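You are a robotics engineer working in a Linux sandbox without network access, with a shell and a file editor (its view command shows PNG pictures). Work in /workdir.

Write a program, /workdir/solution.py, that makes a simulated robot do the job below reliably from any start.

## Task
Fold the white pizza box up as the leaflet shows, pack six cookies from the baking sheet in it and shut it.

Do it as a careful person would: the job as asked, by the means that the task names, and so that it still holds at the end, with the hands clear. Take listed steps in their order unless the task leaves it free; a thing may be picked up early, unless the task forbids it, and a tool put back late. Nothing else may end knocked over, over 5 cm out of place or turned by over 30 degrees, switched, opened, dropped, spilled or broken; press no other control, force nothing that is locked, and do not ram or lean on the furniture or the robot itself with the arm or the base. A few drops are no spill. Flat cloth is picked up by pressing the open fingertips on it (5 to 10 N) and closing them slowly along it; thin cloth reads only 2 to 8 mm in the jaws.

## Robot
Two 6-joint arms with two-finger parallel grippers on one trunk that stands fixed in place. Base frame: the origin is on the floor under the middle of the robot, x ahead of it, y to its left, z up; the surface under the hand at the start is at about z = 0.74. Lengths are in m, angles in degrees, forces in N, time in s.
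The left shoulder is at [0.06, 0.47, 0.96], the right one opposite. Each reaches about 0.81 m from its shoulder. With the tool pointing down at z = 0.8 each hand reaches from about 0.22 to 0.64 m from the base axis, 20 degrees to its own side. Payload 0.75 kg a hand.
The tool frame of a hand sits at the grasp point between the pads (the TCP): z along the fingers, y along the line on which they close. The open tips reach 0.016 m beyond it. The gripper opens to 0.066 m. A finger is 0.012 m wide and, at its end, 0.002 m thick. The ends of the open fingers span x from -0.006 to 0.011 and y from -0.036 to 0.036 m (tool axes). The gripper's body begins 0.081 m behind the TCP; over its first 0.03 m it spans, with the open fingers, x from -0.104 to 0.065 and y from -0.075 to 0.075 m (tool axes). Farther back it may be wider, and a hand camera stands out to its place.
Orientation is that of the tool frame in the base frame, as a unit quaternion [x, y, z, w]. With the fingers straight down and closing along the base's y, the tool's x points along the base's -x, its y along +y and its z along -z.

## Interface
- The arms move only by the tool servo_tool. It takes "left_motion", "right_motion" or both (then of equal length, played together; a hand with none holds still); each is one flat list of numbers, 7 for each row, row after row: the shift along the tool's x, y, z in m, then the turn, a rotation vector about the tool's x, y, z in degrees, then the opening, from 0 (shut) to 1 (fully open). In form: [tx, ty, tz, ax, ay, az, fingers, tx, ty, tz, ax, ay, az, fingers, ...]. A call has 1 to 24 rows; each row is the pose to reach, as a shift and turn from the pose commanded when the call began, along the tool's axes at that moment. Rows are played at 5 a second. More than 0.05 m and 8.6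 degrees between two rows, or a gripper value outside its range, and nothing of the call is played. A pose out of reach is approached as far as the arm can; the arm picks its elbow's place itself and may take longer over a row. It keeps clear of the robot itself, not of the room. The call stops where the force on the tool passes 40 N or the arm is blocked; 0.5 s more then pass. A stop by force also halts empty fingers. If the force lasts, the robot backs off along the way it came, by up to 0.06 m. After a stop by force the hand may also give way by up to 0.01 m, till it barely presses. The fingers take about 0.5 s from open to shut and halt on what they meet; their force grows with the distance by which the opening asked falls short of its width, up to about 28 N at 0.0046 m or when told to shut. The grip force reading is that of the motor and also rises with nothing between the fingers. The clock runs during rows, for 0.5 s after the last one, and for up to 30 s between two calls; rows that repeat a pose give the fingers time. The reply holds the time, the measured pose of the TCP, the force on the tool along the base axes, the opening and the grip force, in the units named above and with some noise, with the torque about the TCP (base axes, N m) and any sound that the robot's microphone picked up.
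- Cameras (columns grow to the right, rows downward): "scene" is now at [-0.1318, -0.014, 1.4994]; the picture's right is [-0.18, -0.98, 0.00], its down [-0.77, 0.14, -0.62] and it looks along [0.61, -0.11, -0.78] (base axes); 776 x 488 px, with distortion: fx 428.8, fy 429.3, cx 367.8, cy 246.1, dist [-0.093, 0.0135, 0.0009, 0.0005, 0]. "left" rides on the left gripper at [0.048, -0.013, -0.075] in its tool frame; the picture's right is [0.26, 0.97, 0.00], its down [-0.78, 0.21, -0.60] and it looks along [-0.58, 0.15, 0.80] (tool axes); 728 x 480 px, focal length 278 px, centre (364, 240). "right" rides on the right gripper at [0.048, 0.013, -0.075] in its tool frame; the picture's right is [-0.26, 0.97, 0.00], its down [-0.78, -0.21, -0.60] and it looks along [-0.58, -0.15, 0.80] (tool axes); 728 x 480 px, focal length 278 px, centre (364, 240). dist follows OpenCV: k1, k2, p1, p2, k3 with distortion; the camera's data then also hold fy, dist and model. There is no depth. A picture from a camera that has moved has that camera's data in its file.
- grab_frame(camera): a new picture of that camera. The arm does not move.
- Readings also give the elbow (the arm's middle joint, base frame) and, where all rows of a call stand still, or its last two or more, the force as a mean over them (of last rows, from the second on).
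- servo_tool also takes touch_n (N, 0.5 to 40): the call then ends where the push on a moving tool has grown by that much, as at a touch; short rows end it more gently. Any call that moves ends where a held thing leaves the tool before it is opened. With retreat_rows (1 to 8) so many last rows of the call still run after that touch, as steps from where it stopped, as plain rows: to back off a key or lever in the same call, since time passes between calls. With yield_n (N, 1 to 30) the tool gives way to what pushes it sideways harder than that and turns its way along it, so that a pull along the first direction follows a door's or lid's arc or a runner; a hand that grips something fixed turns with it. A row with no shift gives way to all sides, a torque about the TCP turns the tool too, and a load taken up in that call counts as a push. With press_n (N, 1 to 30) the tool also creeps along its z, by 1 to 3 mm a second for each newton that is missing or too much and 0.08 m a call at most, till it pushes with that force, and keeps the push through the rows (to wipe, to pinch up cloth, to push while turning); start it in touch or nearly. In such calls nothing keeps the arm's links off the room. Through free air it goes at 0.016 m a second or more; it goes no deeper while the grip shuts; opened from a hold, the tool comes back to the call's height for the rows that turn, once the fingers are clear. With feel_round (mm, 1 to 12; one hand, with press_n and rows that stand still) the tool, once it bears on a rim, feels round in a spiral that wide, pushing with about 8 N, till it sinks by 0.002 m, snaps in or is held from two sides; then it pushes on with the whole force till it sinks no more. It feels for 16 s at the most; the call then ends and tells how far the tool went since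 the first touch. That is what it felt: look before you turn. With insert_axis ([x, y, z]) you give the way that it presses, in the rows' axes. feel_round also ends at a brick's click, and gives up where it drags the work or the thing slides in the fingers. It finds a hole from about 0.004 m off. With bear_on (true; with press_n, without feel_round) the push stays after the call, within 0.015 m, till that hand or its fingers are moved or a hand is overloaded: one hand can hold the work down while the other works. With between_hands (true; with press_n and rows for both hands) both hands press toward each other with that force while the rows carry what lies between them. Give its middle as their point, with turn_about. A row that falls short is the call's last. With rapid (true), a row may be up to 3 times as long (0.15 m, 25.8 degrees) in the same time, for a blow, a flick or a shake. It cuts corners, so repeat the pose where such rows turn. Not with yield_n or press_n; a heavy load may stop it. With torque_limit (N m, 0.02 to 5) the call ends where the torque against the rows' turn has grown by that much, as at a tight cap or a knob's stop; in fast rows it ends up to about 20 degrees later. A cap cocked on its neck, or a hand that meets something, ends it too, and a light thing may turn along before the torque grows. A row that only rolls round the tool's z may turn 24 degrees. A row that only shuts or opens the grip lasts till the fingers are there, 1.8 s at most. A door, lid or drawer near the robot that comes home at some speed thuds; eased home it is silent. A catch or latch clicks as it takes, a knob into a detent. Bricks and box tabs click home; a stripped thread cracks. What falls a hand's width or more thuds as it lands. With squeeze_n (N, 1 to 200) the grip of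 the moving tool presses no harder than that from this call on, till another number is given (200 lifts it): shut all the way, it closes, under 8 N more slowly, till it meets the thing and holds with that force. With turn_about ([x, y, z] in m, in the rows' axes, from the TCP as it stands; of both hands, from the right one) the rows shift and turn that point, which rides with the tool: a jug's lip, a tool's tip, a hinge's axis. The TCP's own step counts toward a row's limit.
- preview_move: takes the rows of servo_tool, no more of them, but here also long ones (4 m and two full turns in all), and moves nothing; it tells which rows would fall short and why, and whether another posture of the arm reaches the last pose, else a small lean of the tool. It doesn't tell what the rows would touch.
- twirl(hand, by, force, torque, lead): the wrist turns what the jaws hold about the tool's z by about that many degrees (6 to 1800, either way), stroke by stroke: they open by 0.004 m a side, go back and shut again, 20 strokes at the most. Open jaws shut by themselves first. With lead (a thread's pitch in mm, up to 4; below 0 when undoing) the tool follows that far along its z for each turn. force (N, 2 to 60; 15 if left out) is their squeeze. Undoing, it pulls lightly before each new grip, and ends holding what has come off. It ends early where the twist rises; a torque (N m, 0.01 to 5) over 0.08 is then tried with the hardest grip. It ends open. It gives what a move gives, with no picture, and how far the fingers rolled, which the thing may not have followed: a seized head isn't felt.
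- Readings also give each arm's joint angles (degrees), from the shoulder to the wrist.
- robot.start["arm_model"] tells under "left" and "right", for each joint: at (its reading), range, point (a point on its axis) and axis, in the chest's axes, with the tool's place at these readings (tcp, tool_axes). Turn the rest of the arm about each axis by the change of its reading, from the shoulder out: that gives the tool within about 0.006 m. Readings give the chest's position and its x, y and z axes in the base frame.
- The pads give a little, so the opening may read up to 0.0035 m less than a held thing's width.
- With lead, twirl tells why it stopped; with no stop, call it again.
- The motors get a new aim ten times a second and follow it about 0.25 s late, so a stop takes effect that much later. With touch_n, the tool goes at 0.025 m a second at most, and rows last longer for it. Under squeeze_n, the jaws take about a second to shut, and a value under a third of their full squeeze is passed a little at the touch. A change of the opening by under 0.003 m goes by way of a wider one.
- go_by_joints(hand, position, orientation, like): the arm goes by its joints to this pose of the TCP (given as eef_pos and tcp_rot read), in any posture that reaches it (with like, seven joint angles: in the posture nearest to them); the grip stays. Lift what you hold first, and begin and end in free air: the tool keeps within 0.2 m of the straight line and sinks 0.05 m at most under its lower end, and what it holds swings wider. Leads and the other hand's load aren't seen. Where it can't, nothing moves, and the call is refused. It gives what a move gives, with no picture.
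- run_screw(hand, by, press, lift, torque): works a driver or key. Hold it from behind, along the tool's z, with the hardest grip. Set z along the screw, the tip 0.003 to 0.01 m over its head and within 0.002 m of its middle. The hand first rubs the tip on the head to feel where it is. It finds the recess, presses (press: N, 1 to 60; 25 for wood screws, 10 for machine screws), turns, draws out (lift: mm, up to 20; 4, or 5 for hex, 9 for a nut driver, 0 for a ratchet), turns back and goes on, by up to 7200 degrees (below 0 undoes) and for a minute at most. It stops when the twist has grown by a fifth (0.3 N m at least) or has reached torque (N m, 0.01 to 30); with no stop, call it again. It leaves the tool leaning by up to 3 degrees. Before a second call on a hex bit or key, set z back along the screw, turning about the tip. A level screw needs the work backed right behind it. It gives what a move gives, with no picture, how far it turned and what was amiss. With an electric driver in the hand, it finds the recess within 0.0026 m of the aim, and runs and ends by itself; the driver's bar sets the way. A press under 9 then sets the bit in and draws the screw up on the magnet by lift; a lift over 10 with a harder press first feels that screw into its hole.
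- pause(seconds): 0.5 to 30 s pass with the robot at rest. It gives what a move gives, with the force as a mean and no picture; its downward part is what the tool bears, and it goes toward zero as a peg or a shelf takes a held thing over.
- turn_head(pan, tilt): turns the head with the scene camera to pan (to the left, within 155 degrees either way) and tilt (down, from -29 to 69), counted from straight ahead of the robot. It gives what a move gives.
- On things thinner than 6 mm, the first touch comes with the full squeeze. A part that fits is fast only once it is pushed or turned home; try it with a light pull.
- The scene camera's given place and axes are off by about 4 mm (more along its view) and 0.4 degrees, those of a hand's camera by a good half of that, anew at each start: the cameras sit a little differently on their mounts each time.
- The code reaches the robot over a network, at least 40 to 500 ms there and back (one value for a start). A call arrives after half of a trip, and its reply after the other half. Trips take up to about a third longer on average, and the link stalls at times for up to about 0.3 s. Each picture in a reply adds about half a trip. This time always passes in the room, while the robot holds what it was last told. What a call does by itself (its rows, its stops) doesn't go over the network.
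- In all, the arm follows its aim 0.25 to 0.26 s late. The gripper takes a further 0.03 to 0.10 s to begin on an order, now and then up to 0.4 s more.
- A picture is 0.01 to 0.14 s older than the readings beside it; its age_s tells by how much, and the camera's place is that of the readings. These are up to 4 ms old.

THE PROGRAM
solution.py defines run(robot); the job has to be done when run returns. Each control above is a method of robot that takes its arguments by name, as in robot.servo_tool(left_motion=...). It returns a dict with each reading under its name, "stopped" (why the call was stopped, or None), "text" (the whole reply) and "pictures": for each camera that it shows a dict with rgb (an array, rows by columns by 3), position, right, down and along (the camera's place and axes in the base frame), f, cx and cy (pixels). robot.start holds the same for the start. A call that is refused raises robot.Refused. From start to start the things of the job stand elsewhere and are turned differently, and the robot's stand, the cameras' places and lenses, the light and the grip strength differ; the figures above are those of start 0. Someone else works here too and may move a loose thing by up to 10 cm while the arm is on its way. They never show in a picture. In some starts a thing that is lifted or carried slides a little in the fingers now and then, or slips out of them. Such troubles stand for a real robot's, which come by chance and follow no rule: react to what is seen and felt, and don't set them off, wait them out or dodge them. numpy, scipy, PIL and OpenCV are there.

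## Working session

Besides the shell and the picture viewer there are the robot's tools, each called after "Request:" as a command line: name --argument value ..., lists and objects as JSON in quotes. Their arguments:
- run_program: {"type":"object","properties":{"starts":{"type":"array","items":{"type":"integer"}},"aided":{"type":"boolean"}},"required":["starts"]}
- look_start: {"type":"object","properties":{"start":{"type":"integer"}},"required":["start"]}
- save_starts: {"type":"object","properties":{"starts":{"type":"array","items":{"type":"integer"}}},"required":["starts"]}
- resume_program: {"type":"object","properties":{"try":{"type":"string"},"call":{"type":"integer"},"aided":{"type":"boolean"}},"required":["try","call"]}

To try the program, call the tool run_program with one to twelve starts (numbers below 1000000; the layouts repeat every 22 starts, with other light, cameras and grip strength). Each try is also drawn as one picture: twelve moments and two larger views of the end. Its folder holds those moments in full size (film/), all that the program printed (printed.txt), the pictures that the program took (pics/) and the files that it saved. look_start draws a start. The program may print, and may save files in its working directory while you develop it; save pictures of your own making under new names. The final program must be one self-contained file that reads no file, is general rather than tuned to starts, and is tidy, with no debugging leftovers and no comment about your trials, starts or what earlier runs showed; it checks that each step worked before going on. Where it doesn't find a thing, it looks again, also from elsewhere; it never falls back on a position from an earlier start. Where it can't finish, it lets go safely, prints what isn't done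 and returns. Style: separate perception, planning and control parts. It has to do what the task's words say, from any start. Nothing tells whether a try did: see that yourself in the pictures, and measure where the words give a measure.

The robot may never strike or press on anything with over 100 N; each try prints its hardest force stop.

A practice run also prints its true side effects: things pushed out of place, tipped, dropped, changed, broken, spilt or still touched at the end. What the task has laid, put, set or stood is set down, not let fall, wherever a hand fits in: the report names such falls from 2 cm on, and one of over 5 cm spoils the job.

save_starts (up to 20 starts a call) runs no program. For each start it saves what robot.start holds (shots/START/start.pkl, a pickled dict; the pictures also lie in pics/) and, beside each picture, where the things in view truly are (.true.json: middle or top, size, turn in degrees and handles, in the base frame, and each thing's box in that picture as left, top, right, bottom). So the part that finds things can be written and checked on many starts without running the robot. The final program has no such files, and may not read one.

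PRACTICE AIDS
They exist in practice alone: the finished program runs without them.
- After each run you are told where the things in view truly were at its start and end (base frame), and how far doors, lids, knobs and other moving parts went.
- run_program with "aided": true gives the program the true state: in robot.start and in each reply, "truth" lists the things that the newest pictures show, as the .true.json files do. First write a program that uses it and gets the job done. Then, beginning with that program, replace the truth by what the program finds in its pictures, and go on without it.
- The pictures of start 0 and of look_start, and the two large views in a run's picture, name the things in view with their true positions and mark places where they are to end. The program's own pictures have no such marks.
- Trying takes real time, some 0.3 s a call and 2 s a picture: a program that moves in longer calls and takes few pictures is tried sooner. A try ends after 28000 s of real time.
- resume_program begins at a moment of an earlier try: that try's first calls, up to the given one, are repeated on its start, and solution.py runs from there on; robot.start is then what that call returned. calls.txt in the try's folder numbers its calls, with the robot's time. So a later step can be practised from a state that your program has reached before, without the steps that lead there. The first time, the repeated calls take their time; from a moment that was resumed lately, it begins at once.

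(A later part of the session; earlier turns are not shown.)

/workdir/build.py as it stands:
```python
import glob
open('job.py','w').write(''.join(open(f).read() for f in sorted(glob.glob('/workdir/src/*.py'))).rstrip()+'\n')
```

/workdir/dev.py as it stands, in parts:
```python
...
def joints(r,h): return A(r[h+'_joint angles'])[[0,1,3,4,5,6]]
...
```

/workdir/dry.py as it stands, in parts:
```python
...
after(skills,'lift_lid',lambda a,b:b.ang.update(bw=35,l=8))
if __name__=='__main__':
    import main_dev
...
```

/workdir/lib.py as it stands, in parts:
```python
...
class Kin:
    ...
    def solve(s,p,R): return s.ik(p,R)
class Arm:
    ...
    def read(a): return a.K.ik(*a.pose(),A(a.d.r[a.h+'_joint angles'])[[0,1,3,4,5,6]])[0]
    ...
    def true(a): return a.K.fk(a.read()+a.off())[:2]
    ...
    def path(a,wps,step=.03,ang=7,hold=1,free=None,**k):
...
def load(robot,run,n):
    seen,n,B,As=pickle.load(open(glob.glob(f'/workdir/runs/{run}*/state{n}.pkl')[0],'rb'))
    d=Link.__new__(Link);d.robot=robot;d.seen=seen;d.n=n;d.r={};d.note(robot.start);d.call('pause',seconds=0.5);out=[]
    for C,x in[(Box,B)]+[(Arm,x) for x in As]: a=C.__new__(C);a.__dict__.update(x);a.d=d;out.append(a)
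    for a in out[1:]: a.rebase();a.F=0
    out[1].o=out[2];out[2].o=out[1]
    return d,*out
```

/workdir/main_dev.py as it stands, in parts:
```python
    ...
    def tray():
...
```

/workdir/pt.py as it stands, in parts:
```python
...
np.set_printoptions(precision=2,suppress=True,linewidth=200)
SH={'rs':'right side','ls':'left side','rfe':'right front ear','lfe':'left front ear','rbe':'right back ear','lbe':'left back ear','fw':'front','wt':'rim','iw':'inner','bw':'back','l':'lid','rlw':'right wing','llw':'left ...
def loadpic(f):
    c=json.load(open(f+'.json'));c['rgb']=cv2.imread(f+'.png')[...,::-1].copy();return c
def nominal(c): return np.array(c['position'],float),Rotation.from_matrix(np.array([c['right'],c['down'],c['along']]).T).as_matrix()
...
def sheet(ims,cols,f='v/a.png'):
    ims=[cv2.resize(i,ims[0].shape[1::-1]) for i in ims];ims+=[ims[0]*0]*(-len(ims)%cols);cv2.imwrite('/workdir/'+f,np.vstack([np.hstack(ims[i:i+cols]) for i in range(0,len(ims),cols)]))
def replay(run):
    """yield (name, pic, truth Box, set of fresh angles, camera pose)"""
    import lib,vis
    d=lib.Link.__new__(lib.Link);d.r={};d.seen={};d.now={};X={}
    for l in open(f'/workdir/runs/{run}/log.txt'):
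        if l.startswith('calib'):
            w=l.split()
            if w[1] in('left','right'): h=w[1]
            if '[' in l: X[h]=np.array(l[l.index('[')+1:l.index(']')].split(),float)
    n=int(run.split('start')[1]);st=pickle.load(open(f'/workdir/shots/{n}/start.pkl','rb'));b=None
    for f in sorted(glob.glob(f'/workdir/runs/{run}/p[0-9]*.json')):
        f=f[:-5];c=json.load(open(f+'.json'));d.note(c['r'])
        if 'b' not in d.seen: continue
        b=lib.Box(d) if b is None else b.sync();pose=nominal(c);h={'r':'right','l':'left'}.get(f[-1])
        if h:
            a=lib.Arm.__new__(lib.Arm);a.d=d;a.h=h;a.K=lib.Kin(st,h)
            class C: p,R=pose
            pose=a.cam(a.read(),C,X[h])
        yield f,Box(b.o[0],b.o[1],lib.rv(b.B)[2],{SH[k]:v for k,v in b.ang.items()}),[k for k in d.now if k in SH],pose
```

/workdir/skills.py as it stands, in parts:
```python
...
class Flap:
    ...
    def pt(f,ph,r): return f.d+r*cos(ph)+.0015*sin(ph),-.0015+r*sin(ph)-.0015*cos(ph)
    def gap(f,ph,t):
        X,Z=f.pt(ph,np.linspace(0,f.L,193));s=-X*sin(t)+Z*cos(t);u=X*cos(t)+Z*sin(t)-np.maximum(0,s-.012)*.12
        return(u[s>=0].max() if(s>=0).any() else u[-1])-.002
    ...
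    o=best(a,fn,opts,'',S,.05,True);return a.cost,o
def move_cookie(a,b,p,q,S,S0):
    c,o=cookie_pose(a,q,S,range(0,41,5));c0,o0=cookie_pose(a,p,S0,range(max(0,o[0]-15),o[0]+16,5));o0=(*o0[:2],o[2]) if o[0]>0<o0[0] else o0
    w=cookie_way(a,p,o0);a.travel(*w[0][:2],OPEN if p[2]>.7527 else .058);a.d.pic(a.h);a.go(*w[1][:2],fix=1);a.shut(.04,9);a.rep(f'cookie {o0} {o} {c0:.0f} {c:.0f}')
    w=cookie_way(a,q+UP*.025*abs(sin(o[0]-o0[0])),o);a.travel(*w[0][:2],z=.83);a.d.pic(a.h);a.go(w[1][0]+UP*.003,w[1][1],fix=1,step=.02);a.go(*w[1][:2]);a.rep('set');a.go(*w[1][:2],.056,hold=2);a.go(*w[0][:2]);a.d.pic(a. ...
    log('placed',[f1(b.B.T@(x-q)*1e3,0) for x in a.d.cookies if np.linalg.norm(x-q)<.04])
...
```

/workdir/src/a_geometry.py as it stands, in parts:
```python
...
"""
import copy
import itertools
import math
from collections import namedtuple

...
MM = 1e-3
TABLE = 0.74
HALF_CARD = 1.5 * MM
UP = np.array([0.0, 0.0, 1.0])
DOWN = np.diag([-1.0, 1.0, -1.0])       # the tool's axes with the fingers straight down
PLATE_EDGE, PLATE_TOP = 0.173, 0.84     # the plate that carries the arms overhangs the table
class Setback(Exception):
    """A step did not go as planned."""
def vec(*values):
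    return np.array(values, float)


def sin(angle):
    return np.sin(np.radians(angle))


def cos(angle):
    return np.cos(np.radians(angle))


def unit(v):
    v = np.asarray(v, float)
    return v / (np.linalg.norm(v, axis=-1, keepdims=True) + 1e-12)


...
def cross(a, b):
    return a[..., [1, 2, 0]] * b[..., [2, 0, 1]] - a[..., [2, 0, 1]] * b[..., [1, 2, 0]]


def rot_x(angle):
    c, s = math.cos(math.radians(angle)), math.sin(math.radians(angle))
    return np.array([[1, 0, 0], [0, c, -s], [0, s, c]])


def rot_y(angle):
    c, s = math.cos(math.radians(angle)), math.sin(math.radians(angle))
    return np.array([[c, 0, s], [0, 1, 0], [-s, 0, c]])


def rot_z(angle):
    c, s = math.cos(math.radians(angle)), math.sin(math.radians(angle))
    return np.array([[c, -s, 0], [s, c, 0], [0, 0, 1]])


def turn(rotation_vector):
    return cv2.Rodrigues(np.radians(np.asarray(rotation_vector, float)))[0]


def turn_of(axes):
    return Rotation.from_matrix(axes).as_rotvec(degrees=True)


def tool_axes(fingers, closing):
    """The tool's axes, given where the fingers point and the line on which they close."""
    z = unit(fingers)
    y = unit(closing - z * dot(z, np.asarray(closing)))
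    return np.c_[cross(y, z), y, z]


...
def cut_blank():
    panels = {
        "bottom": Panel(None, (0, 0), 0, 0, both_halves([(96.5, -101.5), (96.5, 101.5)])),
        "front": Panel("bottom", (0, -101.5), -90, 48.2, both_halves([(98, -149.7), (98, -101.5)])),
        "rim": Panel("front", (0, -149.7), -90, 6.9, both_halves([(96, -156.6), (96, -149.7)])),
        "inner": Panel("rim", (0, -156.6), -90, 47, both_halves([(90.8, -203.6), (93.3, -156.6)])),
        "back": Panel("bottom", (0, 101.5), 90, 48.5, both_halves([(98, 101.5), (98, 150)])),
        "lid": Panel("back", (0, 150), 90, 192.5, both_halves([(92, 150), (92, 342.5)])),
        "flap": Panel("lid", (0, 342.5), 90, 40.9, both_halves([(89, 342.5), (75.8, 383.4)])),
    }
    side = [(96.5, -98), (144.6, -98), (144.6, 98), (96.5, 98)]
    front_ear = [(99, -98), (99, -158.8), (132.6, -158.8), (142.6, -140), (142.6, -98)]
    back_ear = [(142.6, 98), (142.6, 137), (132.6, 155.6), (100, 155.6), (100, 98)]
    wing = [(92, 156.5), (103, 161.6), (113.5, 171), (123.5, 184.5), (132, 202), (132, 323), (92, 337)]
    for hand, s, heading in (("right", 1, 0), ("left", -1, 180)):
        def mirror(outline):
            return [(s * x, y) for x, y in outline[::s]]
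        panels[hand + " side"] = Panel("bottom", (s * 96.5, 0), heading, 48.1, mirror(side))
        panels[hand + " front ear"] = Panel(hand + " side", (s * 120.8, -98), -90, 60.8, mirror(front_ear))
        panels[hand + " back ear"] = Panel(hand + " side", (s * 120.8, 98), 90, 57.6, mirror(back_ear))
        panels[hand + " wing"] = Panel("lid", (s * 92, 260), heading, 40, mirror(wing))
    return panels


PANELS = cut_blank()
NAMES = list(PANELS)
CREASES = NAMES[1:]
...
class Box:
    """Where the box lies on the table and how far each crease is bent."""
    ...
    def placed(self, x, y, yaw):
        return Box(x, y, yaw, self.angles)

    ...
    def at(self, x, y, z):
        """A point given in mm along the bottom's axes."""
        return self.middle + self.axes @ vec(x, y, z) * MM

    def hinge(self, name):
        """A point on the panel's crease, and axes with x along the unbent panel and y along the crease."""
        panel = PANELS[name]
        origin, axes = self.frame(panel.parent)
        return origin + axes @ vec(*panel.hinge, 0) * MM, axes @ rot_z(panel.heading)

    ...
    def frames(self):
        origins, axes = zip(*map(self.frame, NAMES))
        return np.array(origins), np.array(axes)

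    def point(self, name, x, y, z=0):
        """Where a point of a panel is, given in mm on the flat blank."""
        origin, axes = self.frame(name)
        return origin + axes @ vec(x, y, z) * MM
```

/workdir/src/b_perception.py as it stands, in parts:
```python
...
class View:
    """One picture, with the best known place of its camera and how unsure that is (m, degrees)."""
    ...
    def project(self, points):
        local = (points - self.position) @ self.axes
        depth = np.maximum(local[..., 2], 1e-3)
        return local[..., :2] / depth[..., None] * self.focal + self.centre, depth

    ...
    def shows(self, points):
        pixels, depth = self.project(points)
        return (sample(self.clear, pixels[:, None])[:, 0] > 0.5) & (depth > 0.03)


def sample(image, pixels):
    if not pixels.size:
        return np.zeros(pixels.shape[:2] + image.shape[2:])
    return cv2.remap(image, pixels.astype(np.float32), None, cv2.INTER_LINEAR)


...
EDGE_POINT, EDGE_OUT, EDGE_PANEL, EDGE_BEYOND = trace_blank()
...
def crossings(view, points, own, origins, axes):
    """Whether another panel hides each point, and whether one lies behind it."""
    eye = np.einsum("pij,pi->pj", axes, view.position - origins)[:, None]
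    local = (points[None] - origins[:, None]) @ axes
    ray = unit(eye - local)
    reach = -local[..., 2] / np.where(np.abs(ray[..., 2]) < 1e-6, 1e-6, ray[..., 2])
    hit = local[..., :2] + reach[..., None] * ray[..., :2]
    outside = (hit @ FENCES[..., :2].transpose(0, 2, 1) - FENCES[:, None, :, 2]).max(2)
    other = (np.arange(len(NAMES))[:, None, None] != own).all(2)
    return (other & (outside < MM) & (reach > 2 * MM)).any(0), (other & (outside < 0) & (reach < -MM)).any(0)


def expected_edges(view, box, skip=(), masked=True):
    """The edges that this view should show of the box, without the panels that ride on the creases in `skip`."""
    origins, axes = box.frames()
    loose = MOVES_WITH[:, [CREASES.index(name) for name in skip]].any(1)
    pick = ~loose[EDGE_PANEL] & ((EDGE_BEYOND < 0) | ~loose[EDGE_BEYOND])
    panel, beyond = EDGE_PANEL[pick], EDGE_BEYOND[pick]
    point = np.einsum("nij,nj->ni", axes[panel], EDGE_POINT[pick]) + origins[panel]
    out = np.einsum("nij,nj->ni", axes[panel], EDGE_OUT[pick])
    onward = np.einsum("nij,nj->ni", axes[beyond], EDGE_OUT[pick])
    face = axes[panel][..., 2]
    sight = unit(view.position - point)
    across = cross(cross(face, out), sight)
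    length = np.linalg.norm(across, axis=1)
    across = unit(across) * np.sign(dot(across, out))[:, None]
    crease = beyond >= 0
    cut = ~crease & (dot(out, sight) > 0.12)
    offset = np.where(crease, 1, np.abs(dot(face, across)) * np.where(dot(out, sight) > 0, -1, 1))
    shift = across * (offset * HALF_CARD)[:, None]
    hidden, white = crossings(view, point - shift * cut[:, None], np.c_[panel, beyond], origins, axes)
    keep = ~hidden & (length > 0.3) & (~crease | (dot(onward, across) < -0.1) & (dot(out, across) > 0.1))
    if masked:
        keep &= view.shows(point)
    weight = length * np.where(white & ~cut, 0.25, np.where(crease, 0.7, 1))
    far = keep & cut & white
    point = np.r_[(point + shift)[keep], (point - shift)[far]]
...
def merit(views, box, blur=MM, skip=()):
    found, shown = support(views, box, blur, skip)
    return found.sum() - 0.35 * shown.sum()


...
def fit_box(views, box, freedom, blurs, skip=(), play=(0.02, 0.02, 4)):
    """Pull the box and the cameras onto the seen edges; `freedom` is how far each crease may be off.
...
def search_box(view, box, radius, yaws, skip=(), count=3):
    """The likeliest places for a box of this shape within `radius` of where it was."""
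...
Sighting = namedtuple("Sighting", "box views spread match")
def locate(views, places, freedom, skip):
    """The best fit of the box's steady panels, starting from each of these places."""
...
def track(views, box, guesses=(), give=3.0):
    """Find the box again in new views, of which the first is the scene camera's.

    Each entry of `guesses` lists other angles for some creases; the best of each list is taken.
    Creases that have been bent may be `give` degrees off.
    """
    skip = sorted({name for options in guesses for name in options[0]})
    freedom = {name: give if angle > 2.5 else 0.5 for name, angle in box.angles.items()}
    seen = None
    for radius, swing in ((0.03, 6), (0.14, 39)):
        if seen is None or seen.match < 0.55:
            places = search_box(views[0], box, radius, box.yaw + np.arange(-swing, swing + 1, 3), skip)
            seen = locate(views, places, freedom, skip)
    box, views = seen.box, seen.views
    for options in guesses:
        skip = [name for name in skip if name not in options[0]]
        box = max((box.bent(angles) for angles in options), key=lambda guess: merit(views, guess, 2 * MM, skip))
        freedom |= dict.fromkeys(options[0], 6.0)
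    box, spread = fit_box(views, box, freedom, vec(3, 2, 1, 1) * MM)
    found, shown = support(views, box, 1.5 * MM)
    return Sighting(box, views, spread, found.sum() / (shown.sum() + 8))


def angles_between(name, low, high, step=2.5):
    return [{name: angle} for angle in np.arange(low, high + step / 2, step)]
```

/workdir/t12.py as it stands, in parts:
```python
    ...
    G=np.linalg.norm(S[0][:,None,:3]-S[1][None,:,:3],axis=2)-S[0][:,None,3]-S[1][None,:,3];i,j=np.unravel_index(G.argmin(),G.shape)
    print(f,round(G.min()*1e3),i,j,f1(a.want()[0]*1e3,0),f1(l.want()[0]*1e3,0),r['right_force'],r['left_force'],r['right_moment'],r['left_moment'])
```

View /workdir/v/a.png

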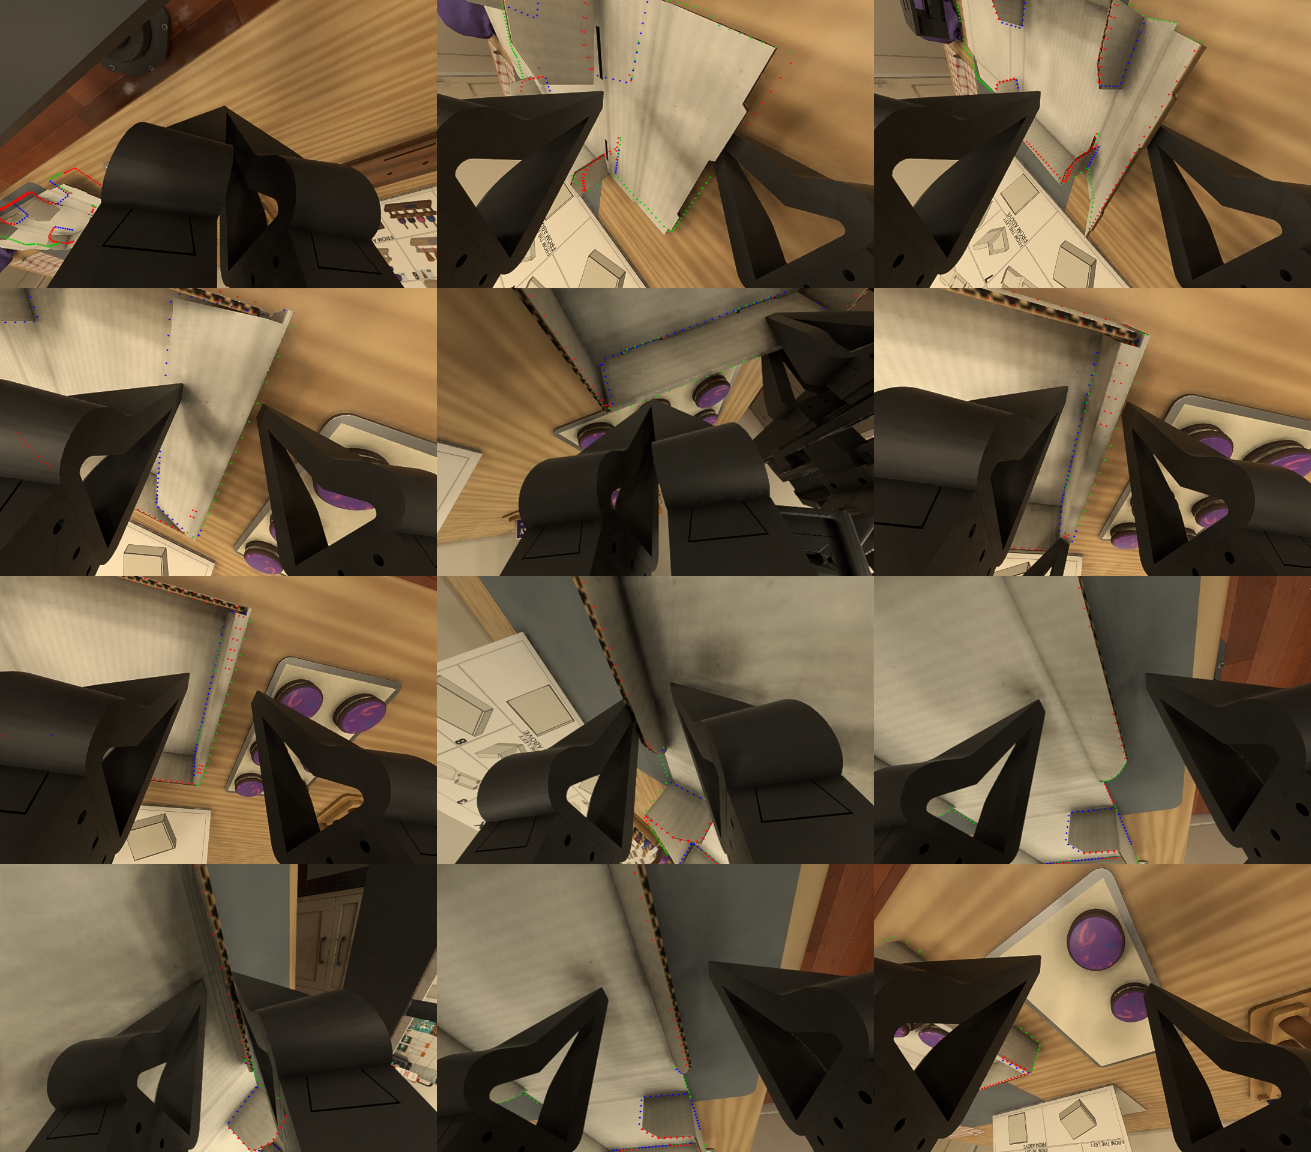

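```bash
cd /workdir; python3 - <<'E'
s=open('src/a_geometry.py').read()
s=s.replace("[(98, 101.5), (98, 150)]","[(97, 101.5), (97, 150)]").replace("[(98, -149.7), (98, -101.5)]","[(97.7, -149.7), (97.7, -101.5)]").replace("(142.6, 137), (132.6, 155.6), (100, 155.6)","(142.6, 135.7), (132.6, 155), (100, 155)")
s=s.replace("HALF_CARD = 1.5 * MM\n","HALF_CARD = 1.5 * MM\nCOOKIE_RADIUS, COOKIE_HEIGHT = 0.025, 0.018\n")
s+='''
    def corners(self, name):
        return np.array([self.point(name, x, y) for x, y in PANELS[name].outline])

    def top(self):
        return max(self.corners(name)[:, 2].max() for name in NAMES)

    def local(self, point):
        """A point in mm along the bottom's axes."""
        return (point - self.middle) @ self.axes / MM

    def holds(self, point):
        return np.abs(self.local(point)[:2]).max() < 85

'''
open('src/a_geometry.py','w').write(s.replace("* MM\n\n\n    def corners","* MM\n\n    def corners"))
s=open('src/b_perception.py').read()
s=s.replace("(reach > 2 * MM)).any(0)","(reach > MM / 3)).any(0)")
s=s.replace("offset = np.where(crease, 1, np.abs","offset = np.where(crease, 1.3, np.abs")
s+='''
def card_colour(view, box):
    points = np.array([box.point(name, x, y + middle) for name, middle in (("bottom", 0), ("lid", 246))
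                       for x in range(-60, 61, 20) for y in range(-60, 61, 20)])
    colours = sample(view.rgb, view.project(points)[0][:, None])[:, 0][view.shows(points)]
    return np.percentile(colours, 70, axis=0) if len(colours) > 10 else None


def purple(colours):
    """Whether colours, given as shares of the card's, are those of icing."""
    red, green, blue = np.moveaxis(colours, -1, 0)
    return (blue > 1.45 * green) & (red > 1.1 * green) & (blue > 0.25)


def pale(colours):
    return (colours.min(-1) > 0.7) & (colours.min(-1) > 0.85 * colours.max(-1))


Disc = namedtuple("Disc", "top filled on_white")


def find_discs(view, white, centre, span, cell=MM):
    """Iced cookie tops in the level square round `centre`, the best seen first."""
    line = np.arange(-span, span, cell)
    grid = centre + np.stack(np.broadcast_arrays(line[:, None], line[None], 0), -1)
    colours = sample(view.rgb, view.project(grid)[0]) / white
    iced = cv2.morphologyEx(purple(colours).astype(np.float32), cv2.MORPH_CLOSE, np.ones((3, 3)))
    near = np.arange(-0.04, 0.04 + cell / 2, cell)
    radius = np.hypot(near[:, None], near[None])

    def share(mask, inner, outer):
        ring = ((radius >= inner) & (radius < outer)).astype(np.float32)
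        return cv2.filter2D(mask.astype(np.float32), -1, ring / ring.sum(), borderType=cv2.BORDER_CONSTANT)

    icing = COOKIE_RADIUS - 1.5 * MM
    filled = share(iced, 0, icing)
    worth = cv2.GaussianBlur(filled - 0.8 * share(iced, icing + MM, icing + 6 * MM), (0, 0), 1)
    on_white = share(pale(colours), icing + 6 * MM, 0.04)
    discs = []
    while worth.max() > 0.4:
        i, j = np.unravel_index(worth.argmax(), worth.shape)
        discs.append(Disc(grid[i, j], filled[i, j], on_white[i, j]))
        cv2.circle(worth, (int(j), int(i)), round(1.5 * COOKIE_RADIUS / cell), 0, -1)
    return discs


class TableMap:
    """Where the table is, and what lies or stands on it besides the box."""

    CELL = 4 * MM
    CORNER = vec(0.16, -0.8)

    def __init__(self):
        self.grid = np.dstack([np.mgrid[:170, :380].transpose(1, 2, 0) * self.CELL + self.CORNER,
                               np.full((170, 380), TABLE)])
        self.table, self.things, self.standing = np.zeros((3, 170, 380), bool)
        self.distances = {}

    def update(self, view, box, white, arms, cookies):
        hidden = np.zeros(view.clear.shape, np.uint8)
        for name in NAMES:
            outline = np.rint(view.project(box.corners(name))[0]).astype(np.int32)
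            cv2.fillConvexPoly(hidden, outline, 1)
            cv2.polylines(hidden, [outline], True, 1, 7)
        pixels, depths = view.project(arms[:, :3])
        for pixel, radius in zip(np.rint(pixels).astype(int), arms[:, 3] / depths * view.focal):
            cv2.circle(hidden, tuple(pixel.tolist()), int(radius * 1.5) + 3, 1, -1)
        pixels = view.project(self.grid)[0]
        seen = sample(view.clear * (1 - hidden), pixels) > 0.9
        colours = sample(view.rgb, pixels) / white + 1e-3
        red, green, blue = np.moveaxis(colours, -1, 0)
        wood = (green > 0.72 * red) & (blue < 0.85 * red) & (blue < 0.9 * green) & (red > 0.45)
        mat = (green > 1.03 * red) & (blue < 1.3 * green) & (green > 0.35) & (green < 0.75)
        block = np.ones((3, 3))
        things = cv2.morphologyEx((seen & (pale(colours) | purple(colours))).astype(np.uint8), cv2.MORPH_OPEN,
                                  np.ones((2, 2)))
        things = cv2.morphologyEx(things, cv2.MORPH_CLOSE, block, iterations=3) > 0
        standing = cv2.blur((seen & pale(colours)).astype(np.float32), (9, 9)) > 0.7
        for cookie in cookies:
            standing &= np.linalg.norm(self.grid[..., :2] - cookie[:2], axis=2) > 0.08
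        self.table |= seen & (wood | mat)
        self.things = np.where(seen, things, self.things)
        self.standing |= standing & things
        under = np.zeros(self.table.shape, np.uint8)
        for name in ("bottom", "lid") if box.angles["back"] < 3 else ("bottom",):
            cv2.fillConvexPoly(under, np.rint(self.cells(box.corners(name))[:, ::-1]).astype(np.int32), 1)
        self.things &= under == 0
        support = cv2.morphologyEx((self.table | self.things).astype(np.uint8), cv2.MORPH_OPEN, block)
        self.distances = {"things": self.distance_to(self.things),
                          "standing": self.distance_to(self.standing),
                          "edge": self.near_edge(support > 0, seen)}

    def cells(self, points):
        return (points[..., :2] - self.CORNER) / self.CELL

    def distance_to(self, mask):
        """Distance to the marked cells, below zero within them."""
        outside, inside = (cv2.distanceTransform(m.astype(np.uint8), cv2.DIST_L2, 3) for m in (~mask, mask))
        return np.clip(outside - inside, -200, 200) * self.CELL

    def near_edge(self, support, seen):
        """Distance beyond a straight line along the nearest cells that are known to be table."""
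        first = np.where(support.any(0), support.argmax(0), len(support))
        columns = np.flatnonzero((np.abs(self.grid[0, :, 1]) < 0.5) & (first < 70))
        if len(columns) < 20:
            return self.grid[..., 0] - 0.25
        line = least_squares(lambda k: k[0] + k[1] * self.grid[0, columns, 1] - first[columns],
                             [np.percentile(first[columns], 20), 0], loss="cauchy").x
        return (np.arange(len(support))[:, None] - line[0] - line[1] * self.grid[..., 1]) * self.CELL

    def distance(self, kind, points):
        """How far these points are from the `things`, from what is `standing`, or from the table's `edge`."""
        cells = np.clip(np.rint(self.cells(points)), 0, vec(*self.table.shape) - 1).astype(int)
        return self.distances[kind][cells[..., 0], cells[..., 1]]

'''
open('src/b_perception.py','w').write(s)
E
python3 build.py; cat > t23.py <<'E'
from pt import *
ims=[];S={}
for n in range(22):
    c=loadpic(f'shots/{n}/pics/000_scene');TT=[t for cam in('scene','left','right') for t in json.load(open(f'shots/{n}/pics/000_{cam}.true.json'))['things']];T=[t for t in TT if t['name']=='white pizza box'][0];t0=time.time()
    v=View(c,*nominal(c),(.004,.4));b=Box(*T['centre'][:2],T['yaw']);fit_box([v],b,{},vec(12,8,5,3,2,1,1)*MM,play=(1e-4,1e-4,.1))
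    w=card_colour(v,b);D=find_discs(v,w,vec(.45,.05,.762),.45,2*MM);C=np.array([t['centre'] for t in TT if t['name']=='cookie'])
    e=[np.linalg.norm(C[:,:2]-d.top[:2],axis=1).min()*1e3 for d in D]
    m=TableMap();m.update(v,b,w,np.zeros((0,4)),[d.top for d in D if d.on_white>.25])
    print(n,w,'ok',[f'{x:.0f}/{d.on_white:.1f}' for x,d in zip(e,D) if x<30],'other',[f'{d.filled:.1f}/{d.on_white:.1f}' for x,d in zip(e,D) if x>=30],'edge',[round(.3-float(m.distance('edge',vec(.3,y,0))),3) for y in(0,-.4)],round(time.time()-t0,1))
    im=sample(v.rgb,v.project(m.grid)[0])[...,::-1].copy();im[m.things]=im[m.things]//2+[0,0,127];im[m.standing]=[255,0,255];im[np.abs(m.distances['edge'])<.003]=[0,255,0];im[~m.table&~m.things]//=2;ims.append(im[::-1,::-1].copy())
sheet(ims,4)
E
python3 t23.py
```

```text
0 [241. 217. 174.] ok ['4/0.7', '5/0.3', '4/0.7', '5/0.6', '5/0.4', '3/0.7'] other [] edge [0.244, 0.245] 0.8
1 [251. 233. 190.] ok ['4/0.3', '4/0.6', '4/0.5', '4/0.7', '3/0.4', '3/0.7'] other ['0.9/-0.0'] edge [0.232, 0.23] 0.8
2 [241.  227.  187.4] ok ['4/0.7', '3/0.6', '4/0.3', '5/0.6', '5/0.3', '5/0.7'] other ['1.0/-0.0', '0.9/-0.0'] edge [0.236, 0.237] 0.6
3 [244.  239.  204.9] ok ['4/0.6', '4/0.6', '4/0.8', '4/0.2', '5/0.8', '4/0.4'] other [] edge [0.231, 0.229] 0.6
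4 [220. 208. 177.] ok ['5/0.8', '6/0.3', '4/0.6', '6/0.6', '5/0.4', '5/0.7'] other ['0.8/-0.0'] edge [0.233, 0.238] 0.6
5 [215.2 202.  163.2] ok ['6/0.7', '6/0.8', '6/0.6', '6/0.7', '8/0.3', '7/0.5'] other ['0.9/-0.0', '0.9/-0.0', '0.5/0.0'] edge [0.237, 0.241] 0.6
6 [247. 238. 206.] ok ['5/0.4', '3/0.1', '5/0.4', '4/0.7', '4/0.2', '5/0.3'] other ['1.0/-0.0'] edge [0.237, 0.241] 0.6
7 [238. 236. 221.] ok ['4/0.4', '3/0.3', '4/0.3', '4/0.1', '3/0.1', '3/0.4'] other ['0.7/0.0'] edge [0.293, 0.292] 0.6
8 [230.9 223.9 199. ] ok ['3/0.4', '2/0.4', '2/0.7', '3/0.7', '3/0.7', '3/0.7'] other ['1.0/0.0', '0.9/0.0'] edge [0.244, 0.247] 0.7
9 [186. 177. 148.] ok ['5/0.7', '5/0.4', '4/0.8', '4/0.7', '5/0.7', '6/0.4'] other ['1.0/0.0', '0.6/0.0', '0.8/0.0'] edge [0.233, 0.235] 0.6
10 [234. 217. 175.] ok ['2/0.7', '2/0.7', '2/0.6', '2/0.7', '2/0.4', '2/0.2'] other ['1.0/0.0', '1.0/0.0'] edge [0.246, 0.241] 0.6
11 [212. 194. 159.] ok ['5/0.7', '6/0.1', '4/0.8', '4/0.6', '6/0.3', '6/0.2'] other [] edge [0.295, 0.296] 0.6
12 [237.9 224.  193. ] ok ['5/0.6', '5/0.9', '5/0.3', '5/0.8', '5/0.5', '5/0.4'] other ['0.8/0.0'] edge [0.246, 0.248] 0.6
13 [216. 202. 168.] ok ['6/0.3', '4/0.6', '4/0.7', '6/0.6', '4/0.7', '6/0.5'] other ['0.9/-0.0', '0.6/0.0', '0.8/-0.0'] edge [0.24, 0.244] 0.6
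14 [199. 187. 153.] ok ['6/0.6', '6/0.8', '6/0.4', '7/0.4', '8/0.5', '6/0.8'] other ['1.0/-0.0', '0.9/0.0', '0.5/-0.0', '0.4/0.1'] edge [0.237, 0.24] 0.6
15 [200.  205.9 185. ] ok ['4/0.5', '4/0.5', '4/0.6', '4/0.8', '4/0.9', '4/0.8'] other ['1.0/0.0', '0.8/-0.0'] edge [0.229, 0.227] 0.6
16 [227.9 215.  178. ] ok ['7/0.2', '7/0.5', '7/0.8', '6/0.4', '7/0.4', '8/0.8'] other ['0.4/0.1'] edge [0.245, 0.247] 0.6
17 [216. 200. 166.] ok ['2/0.7', '3/0.7', '3/0.7', '2/0.3', '1/0.3', '3/0.7'] other ['0.8/-0.0', '0.7/0.0'] edge [0.232, 0.225] 0.5
18 [210.8 200.8 173. ] ok ['1/0.8', '1/0.6', '4/0.5', '3/0.1', '3/0.2', '3/0.7'] other ['1.0/0.0', '0.9/0.0', '0.5/0.0'] edge [0.232, 0.231] 0.6
19 [229.  198.9 157. ] ok ['4/0.6', '2/0.7', '3/0.6', '3/0.3', '2/0.3', '2/0.6'] other ['0.5/0.0'] edge [0.295, 0.295] 0.6
20 [255. 255. 235.] ok ['3/0.2', '3/0.2', '3/0.4', '3/0.2', '3/0.5', '3/0.6'] other [] edge [0.234, 0.236] 0.6
21 [234. 218. 178.] ok ['0/0.8', '2/0.5', '1/0.9', '2/0.8', '1/0.4', '1/0.5'] other ['0.9/-0.0'] edge [0.24, 0.24] 0.6
```

View /workdir/v/a.png

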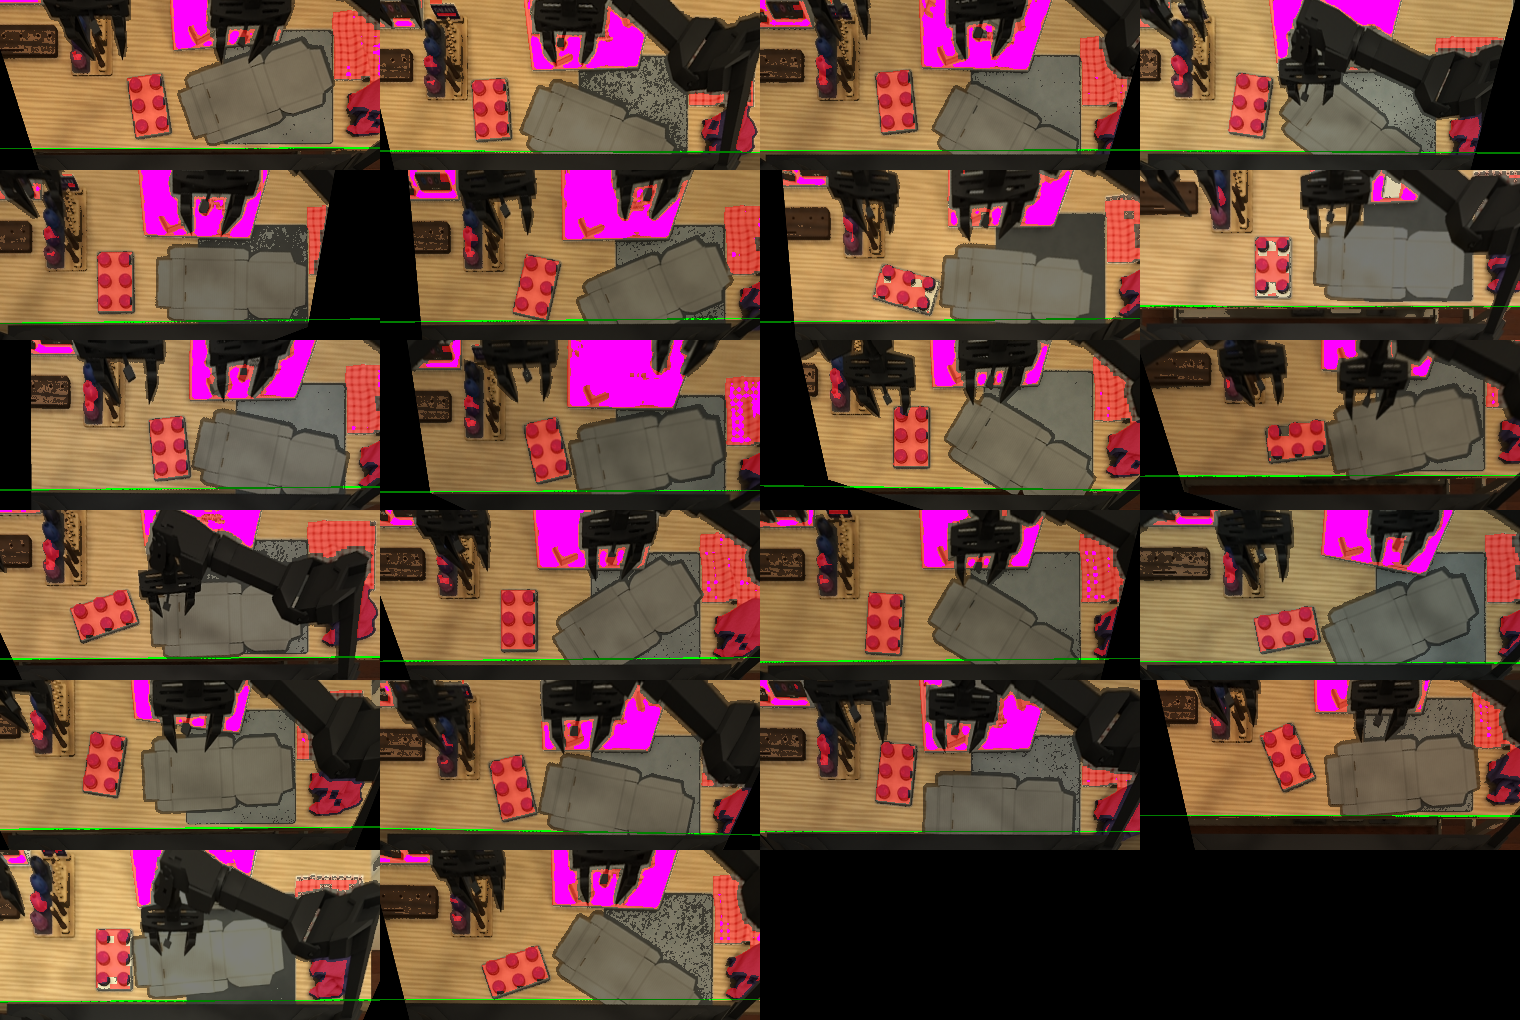

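```bash
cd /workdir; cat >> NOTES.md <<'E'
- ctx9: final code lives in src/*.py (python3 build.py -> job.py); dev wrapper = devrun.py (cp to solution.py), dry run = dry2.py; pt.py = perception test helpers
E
python3 - <<'E'
s=open('src/b_perception.py').read()
s=s.replace("colours.min(-1) > 0.85 * colours.max(-1)","colours.min(-1) > 0.77 * colours.max(-1)")
s=s.replace('''        standing = cv2.blur((seen & pale(colours)).astype(np.float32), (9, 9)) > 0.7
''','''        standing = cv2.blur((seen & pale(colours) & (green > 0.92 * red)).astype(np.float32), (9, 9)) > 0.7
        standing = cv2.dilate(cv2.morphologyEx(standing.astype(np.uint8), cv2.MORPH_OPEN, block, iterations=2),
                              block, iterations=2) > 0
''')
s=s.replace("mat = (green > 1.03 * red)","mat = (green > 0.97 * red)")
s=s.replace('''            places = search_box(views[0], box, radius, box.yaw + np.arange(-swing, swing + 1, 3), skip)
            seen = locate(views, places, freedom, skip)
''','''            places = search_box(views[0], box, radius, box.yaw + np.arange(-swing, swing + 1, 3), skip, 2)
            seen = locate(views, places + [seen.box if seen else box], freedom, skip)
''')
s+='''
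def given_pose(picture):
    axes = np.array([picture["right"], picture["down"], picture["along"]]).T
    return vec(*picture["position"]), Rotation.from_matrix(axes).as_matrix()


Sight = namedtuple("Sight", "arm angles given seen")


class Eyes:
    """Takes the pictures, and keeps what is known of the box, the cookies, the table and the arms' errors."""

    def __init__(self, link, arms):
        self.link, self.arms = link, arms
        self.table = TableMap()
        self.box = self.scene_pose = self.white = None
        self.cookies, self.strangers = [], []
        self.sights, self.taps = [], []
        self.shift = np.zeros(3)

    def picture(self, camera):
        return self.link.call("grab_frame", camera=camera)["pictures"][camera]

    def hand_view(self, arm):
        picture = self.picture(arm.hand)
        return View(picture, *arm.camera_pose(arm.angles(), given_pose(picture), arm.errors), (1.5 * MM, 0.25))

    def find_blank(self):
        """Search the table for the flat blank, and set the scene camera's place by it."""
        picture = self.picture("scene")
        view = View(picture, *given_pose(picture), (4 * MM, 0.4))
        places = search_box(view, Box(0.4, -0.1, 0), 0.3, range(0, 360, 3), count=5)
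        seen = locate([view], places, {}, ())
        if seen.match < 0.65 or support(seen.views, seen.box)[1].sum() < 120:
            return False
        view = seen.views[0]
        self.box, _ = fit_box([view], seen.box, {}, vec(1, 1) * MM)
        self.scene_pose = view.position, view.axes
        self.white = card_colour(view, self.box)
        discs = self.discs_on_table(view)
        self.cookies = [disc.top for disc in discs if disc.on_white > 0.12]
        self.strangers = [disc.top for disc in discs if disc.on_white <= 0.12]
        self.chart(view)
        return True

    def chart(self, view):
        bodies = np.concatenate([arm.outline() for arm in self.arms])
        self.table.update(view, self.box, self.white, bodies, self.cookies)

    def look(self, arm=None, guesses=(), give=3.0):
        """Update the box from the scene camera and, if an arm is given, from that hand's too."""
        views = [View(self.picture("scene"), *self.scene_pose, (1.5 * MM, 0.1))]
        if arm:
            views.append(self.hand_view(arm))
        seen = track(views, self.box, guesses, give)
        if seen.match < 0.5:
            raise Setback("the box does not look as expected")
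        for name in (next(iter(options[0])) for options in guesses):
            if seen.spread[name] > 4:
                raise Setback(f"the {name} cannot be seen")
        self.box = seen.box
        self.chart(seen.views[0])
        return seen

    def discs_on_table(self, view):
        centre = vec(0.45, self.box.y + 0.2, TABLE + 4 * MM + COOKIE_HEIGHT)
        return [disc for disc in find_discs(view, self.white, centre, 0.42, 2 * MM) if disc.filled > 0.55]

    def count_cookies(self, view):
        """The cookies' tops: discs on the sheet's paper, in the box, or dropped where no other disc lay."""
        def dropped(disc):
            return (disc.filled > 0.8 and self.box.y - 0.15 < disc.top[1] < 0.4 and disc.top[0] < 0.62
                    and all(math.dist(disc.top, other) > 0.07 for other in self.strangers))

        self.cookies = [disc.top for disc in self.discs_on_table(view)
                        if disc.on_white > 0.12 or self.box.holds(disc.top) or dropped(disc)]

    def cookies_near(self, view, top, span):
        """Cookie tops that a hand camera shows round this place, the nearest first."""
        white = self.white * np.percentile(view.rgb[::4, ::4, 1], 95) / self.white[1]
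        discs = find_discs(view, white, top, span)
        return sorted((disc.top for disc in discs), key=lambda seen: math.dist(seen, top))

    def sight(self, arm):
        """Learn the arm's errors from where its camera sees the flat blank."""
        picture, angles = self.picture(arm.hand), arm.angles()
        given = given_pose(picture)
        view = View(picture, *given, (0.02, 3))
        doubt = 0.3 ** sum(sight.arm is arm for sight in self.sights)
        spread = np.r_[1.5, 1.2, 1.5, 2, 2, 3.5, np.zeros(6)] * doubt
        trials = []
        for change in np.random.default_rng(0).normal(size=(int(20 + 250 * doubt), 12)) * spread:
            trial = copy.copy(view)
            trial.position, trial.axes = arm.camera_pose(angles, given, arm.errors + change)
            trials.append(trial)
        trials = sorted(trials, key=lambda trial: -merit([trial], self.box, 4 * MM))[:4]
        for trial in trials:
            fit_box([trial], self.box, {}, vec(9, 6, 4, 3, 2, 1, 1) * MM, play=(1e-5, 1e-5, 1e-3))
        view = max(trials, key=lambda trial: merit([trial], self.box))
        found, shown = (part.sum() for part in support([view], self.box))
        if found < max(35, 0.65 * shown):
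            return False
        self.sights.append(Sight(arm, angles, given, (view.position, view.axes)))
        self.calibrate()
        return True

    def tap(self, arm, height):
        """Learn from the fingertips bearing on something of known height."""
        self.taps.append((arm, arm.angles(), height))
        self.calibrate()

    def calibrate(self):
        """Fit both arms' errors, and the scene camera's error across the table, to all sights and taps."""
        middle = self.box.middle

        def corrected(pose, shift):
            spin = rot_z(shift[2])
            return middle + spin @ (pose[0] - middle) + vec(*shift[:2], 0) * MM, spin @ pose[1]

        def misfit(values):
            errors = dict(zip(self.arms, values[:24].reshape(2, 12)))
            out = [values[:24] / np.tile(np.repeat([4, 4, 1.5, 0.2], 3), 2), (self.shift + values[24:]) / [7, 7, 0.6]]
            for arm, angles, given, seen in self.sights:
                position, axes = arm.camera_pose(angles, given, errors[arm])
                seen_position, seen_axes = corrected(seen, values[24:])
                tip = (arm.joints.forward(angles).tip - given[0]) @ given[1]
                out += [(seen_position - position + (seen_axes - axes) @ tip) / MM, 3 * turn_of(seen_axes @ axes.T)]
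            out += [[3 * (arm.joints.forward(angles + errors[arm][:6]).tip[2] - height) / MM]
                    for arm, angles, height in self.taps]
            return np.concatenate(out)

        values = least_squares(misfit, np.r_[self.arms[0].errors, self.arms[1].errors, 0, 0, 0]).x
        self.arms[0].errors, self.arms[1].errors, shift = np.split(values, [12, 24])
        self.shift += shift
        self.sights = [sight._replace(seen=corrected(sight.seen, shift)) for sight in self.sights]
        self.scene_pose = corrected(self.scene_pose, shift)
        self.box = self.box.placed(self.box.x + shift[0] * MM, self.box.y + shift[1] * MM, self.box.yaw + shift[2])

'''
open('src/b_perception.py','w').write(s)
E
cat > src/c_control.py <<'E'

# ============================================================================
# Control
# ============================================================================

OPEN = 0.066
TIP = vec(0.003, 0, 0.016)      # the middle of the fingertips, from the TCP

# A pose of the fingertips. `press` is a downward force (N), borne `lever` from their middle along the jaws.
Pose = namedtuple("Pose", "tip axes opening press lever", defaults=(None, None, None))
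Chain = namedtuple("Chain", "tip axes jacobian points")
Row = namedtuple("Row", "tip axes opening angles drift press lever")


def shifted(pose, shift=0.0, **changes):
    return pose._replace(tip=pose.tip + shift, **changes)


def backed(pose, distance, **changes):
    return shifted(pose, -pose.axes[:, 2] * distance, **changes)


class Stopped(Setback):
    """The robot ended a move early."""


class Link:
    """The robot's controls and its newest readings."""

    def __init__(self, robot):
        self.robot = robot
        self.readings = dict(robot.start)

    def call(self, control, **arguments):
        try:
            reply = getattr(self.robot, control)(**arguments)
        except self.robot.Refused as refusal:
            raise Setback(f"{control} was refused: {refusal}") from None
        self.readings.update(reply)
        return reply

    def wait(self, seconds):
        self.call("pause", seconds=seconds)


class Joints:
    """Kinematics of one six-joint arm with a spherical wrist."""

    USED = [0, 1, 3, 4, 5, 6]
    UPPER_ARM, FOREARM, HAND = vec(0.0595, 0, 0.3), 0.3, vec(0, 0, 0.1997) + TIP

    def __init__(self, start, hand):
        model = start["arm_model"][hand]
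        self.limits = np.array(model["range"])[self.USED]
        self.shoulder = vec(*model["point"][1]) + start["chest position"]
        self.signs = vec(-1, 1, 1, -1, 1, -1) if hand == "left" else np.ones(6)

    def forward(self, angles):
        q = angles * self.signs
        waist = rot_z(q[0])
        elbow = self.shoulder + waist @ rot_y(q[1]) @ self.UPPER_ARM
        forearm = waist @ rot_y(q[1] + q[2])
        wrist = elbow + forearm[:, 2] * self.FOREARM
        rolled = forearm @ rot_z(q[3])
        axes = rolled @ rot_y(q[4]) @ rot_z(q[5])
        tip = wrist + axes @ self.HAND
        points = np.array([self.shoulder, self.shoulder, elbow, wrist - forearm[:, 2] * 0.1, wrist,
                           wrist + axes[:, 2] * 0.1047])
        lines = np.array([UP, waist[:, 1], waist[:, 1], forearm[:, 2], rolled[:, 1], axes[:, 2]])
        lines *= self.signs[:, None]
        return Chain(tip, axes, np.c_[cross(lines, tip - points), lines].T, points)

    def inverse(self, tip, axes, near=None):
        """The joint angles for a pose, and by how much they miss it."""
        x, y, z = tip - axes @ self.HAND - self.shoulder
        upper, fore = math.hypot(*self.UPPER_ARM), self.FOREARM
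        kink = math.atan2(self.UPPER_ARM[0], self.UPPER_ARM[2])
        wanted = math.hypot(x, y, z)
        span = min(max(wanted, 0.06), upper + fore - 1e-4)
        waist = math.degrees(math.atan2(y, x))
        shoulder = math.degrees(math.atan2(math.hypot(x, y), z) - kink
                                - math.acos((upper ** 2 + span ** 2 - fore ** 2) / (2 * upper * span)))
        elbow = math.degrees(kink + math.pi - math.acos((upper ** 2 + fore ** 2 - span ** 2) / (2 * upper * fore)))
        rest = (rot_z(waist) @ rot_y(shoulder + elbow)).T @ axes
        wrist = [math.atan2(rest[1, 2], rest[0, 2]), math.acos(min(1, rest[2, 2])), math.atan2(rest[2, 1], -rest[2, 0])]
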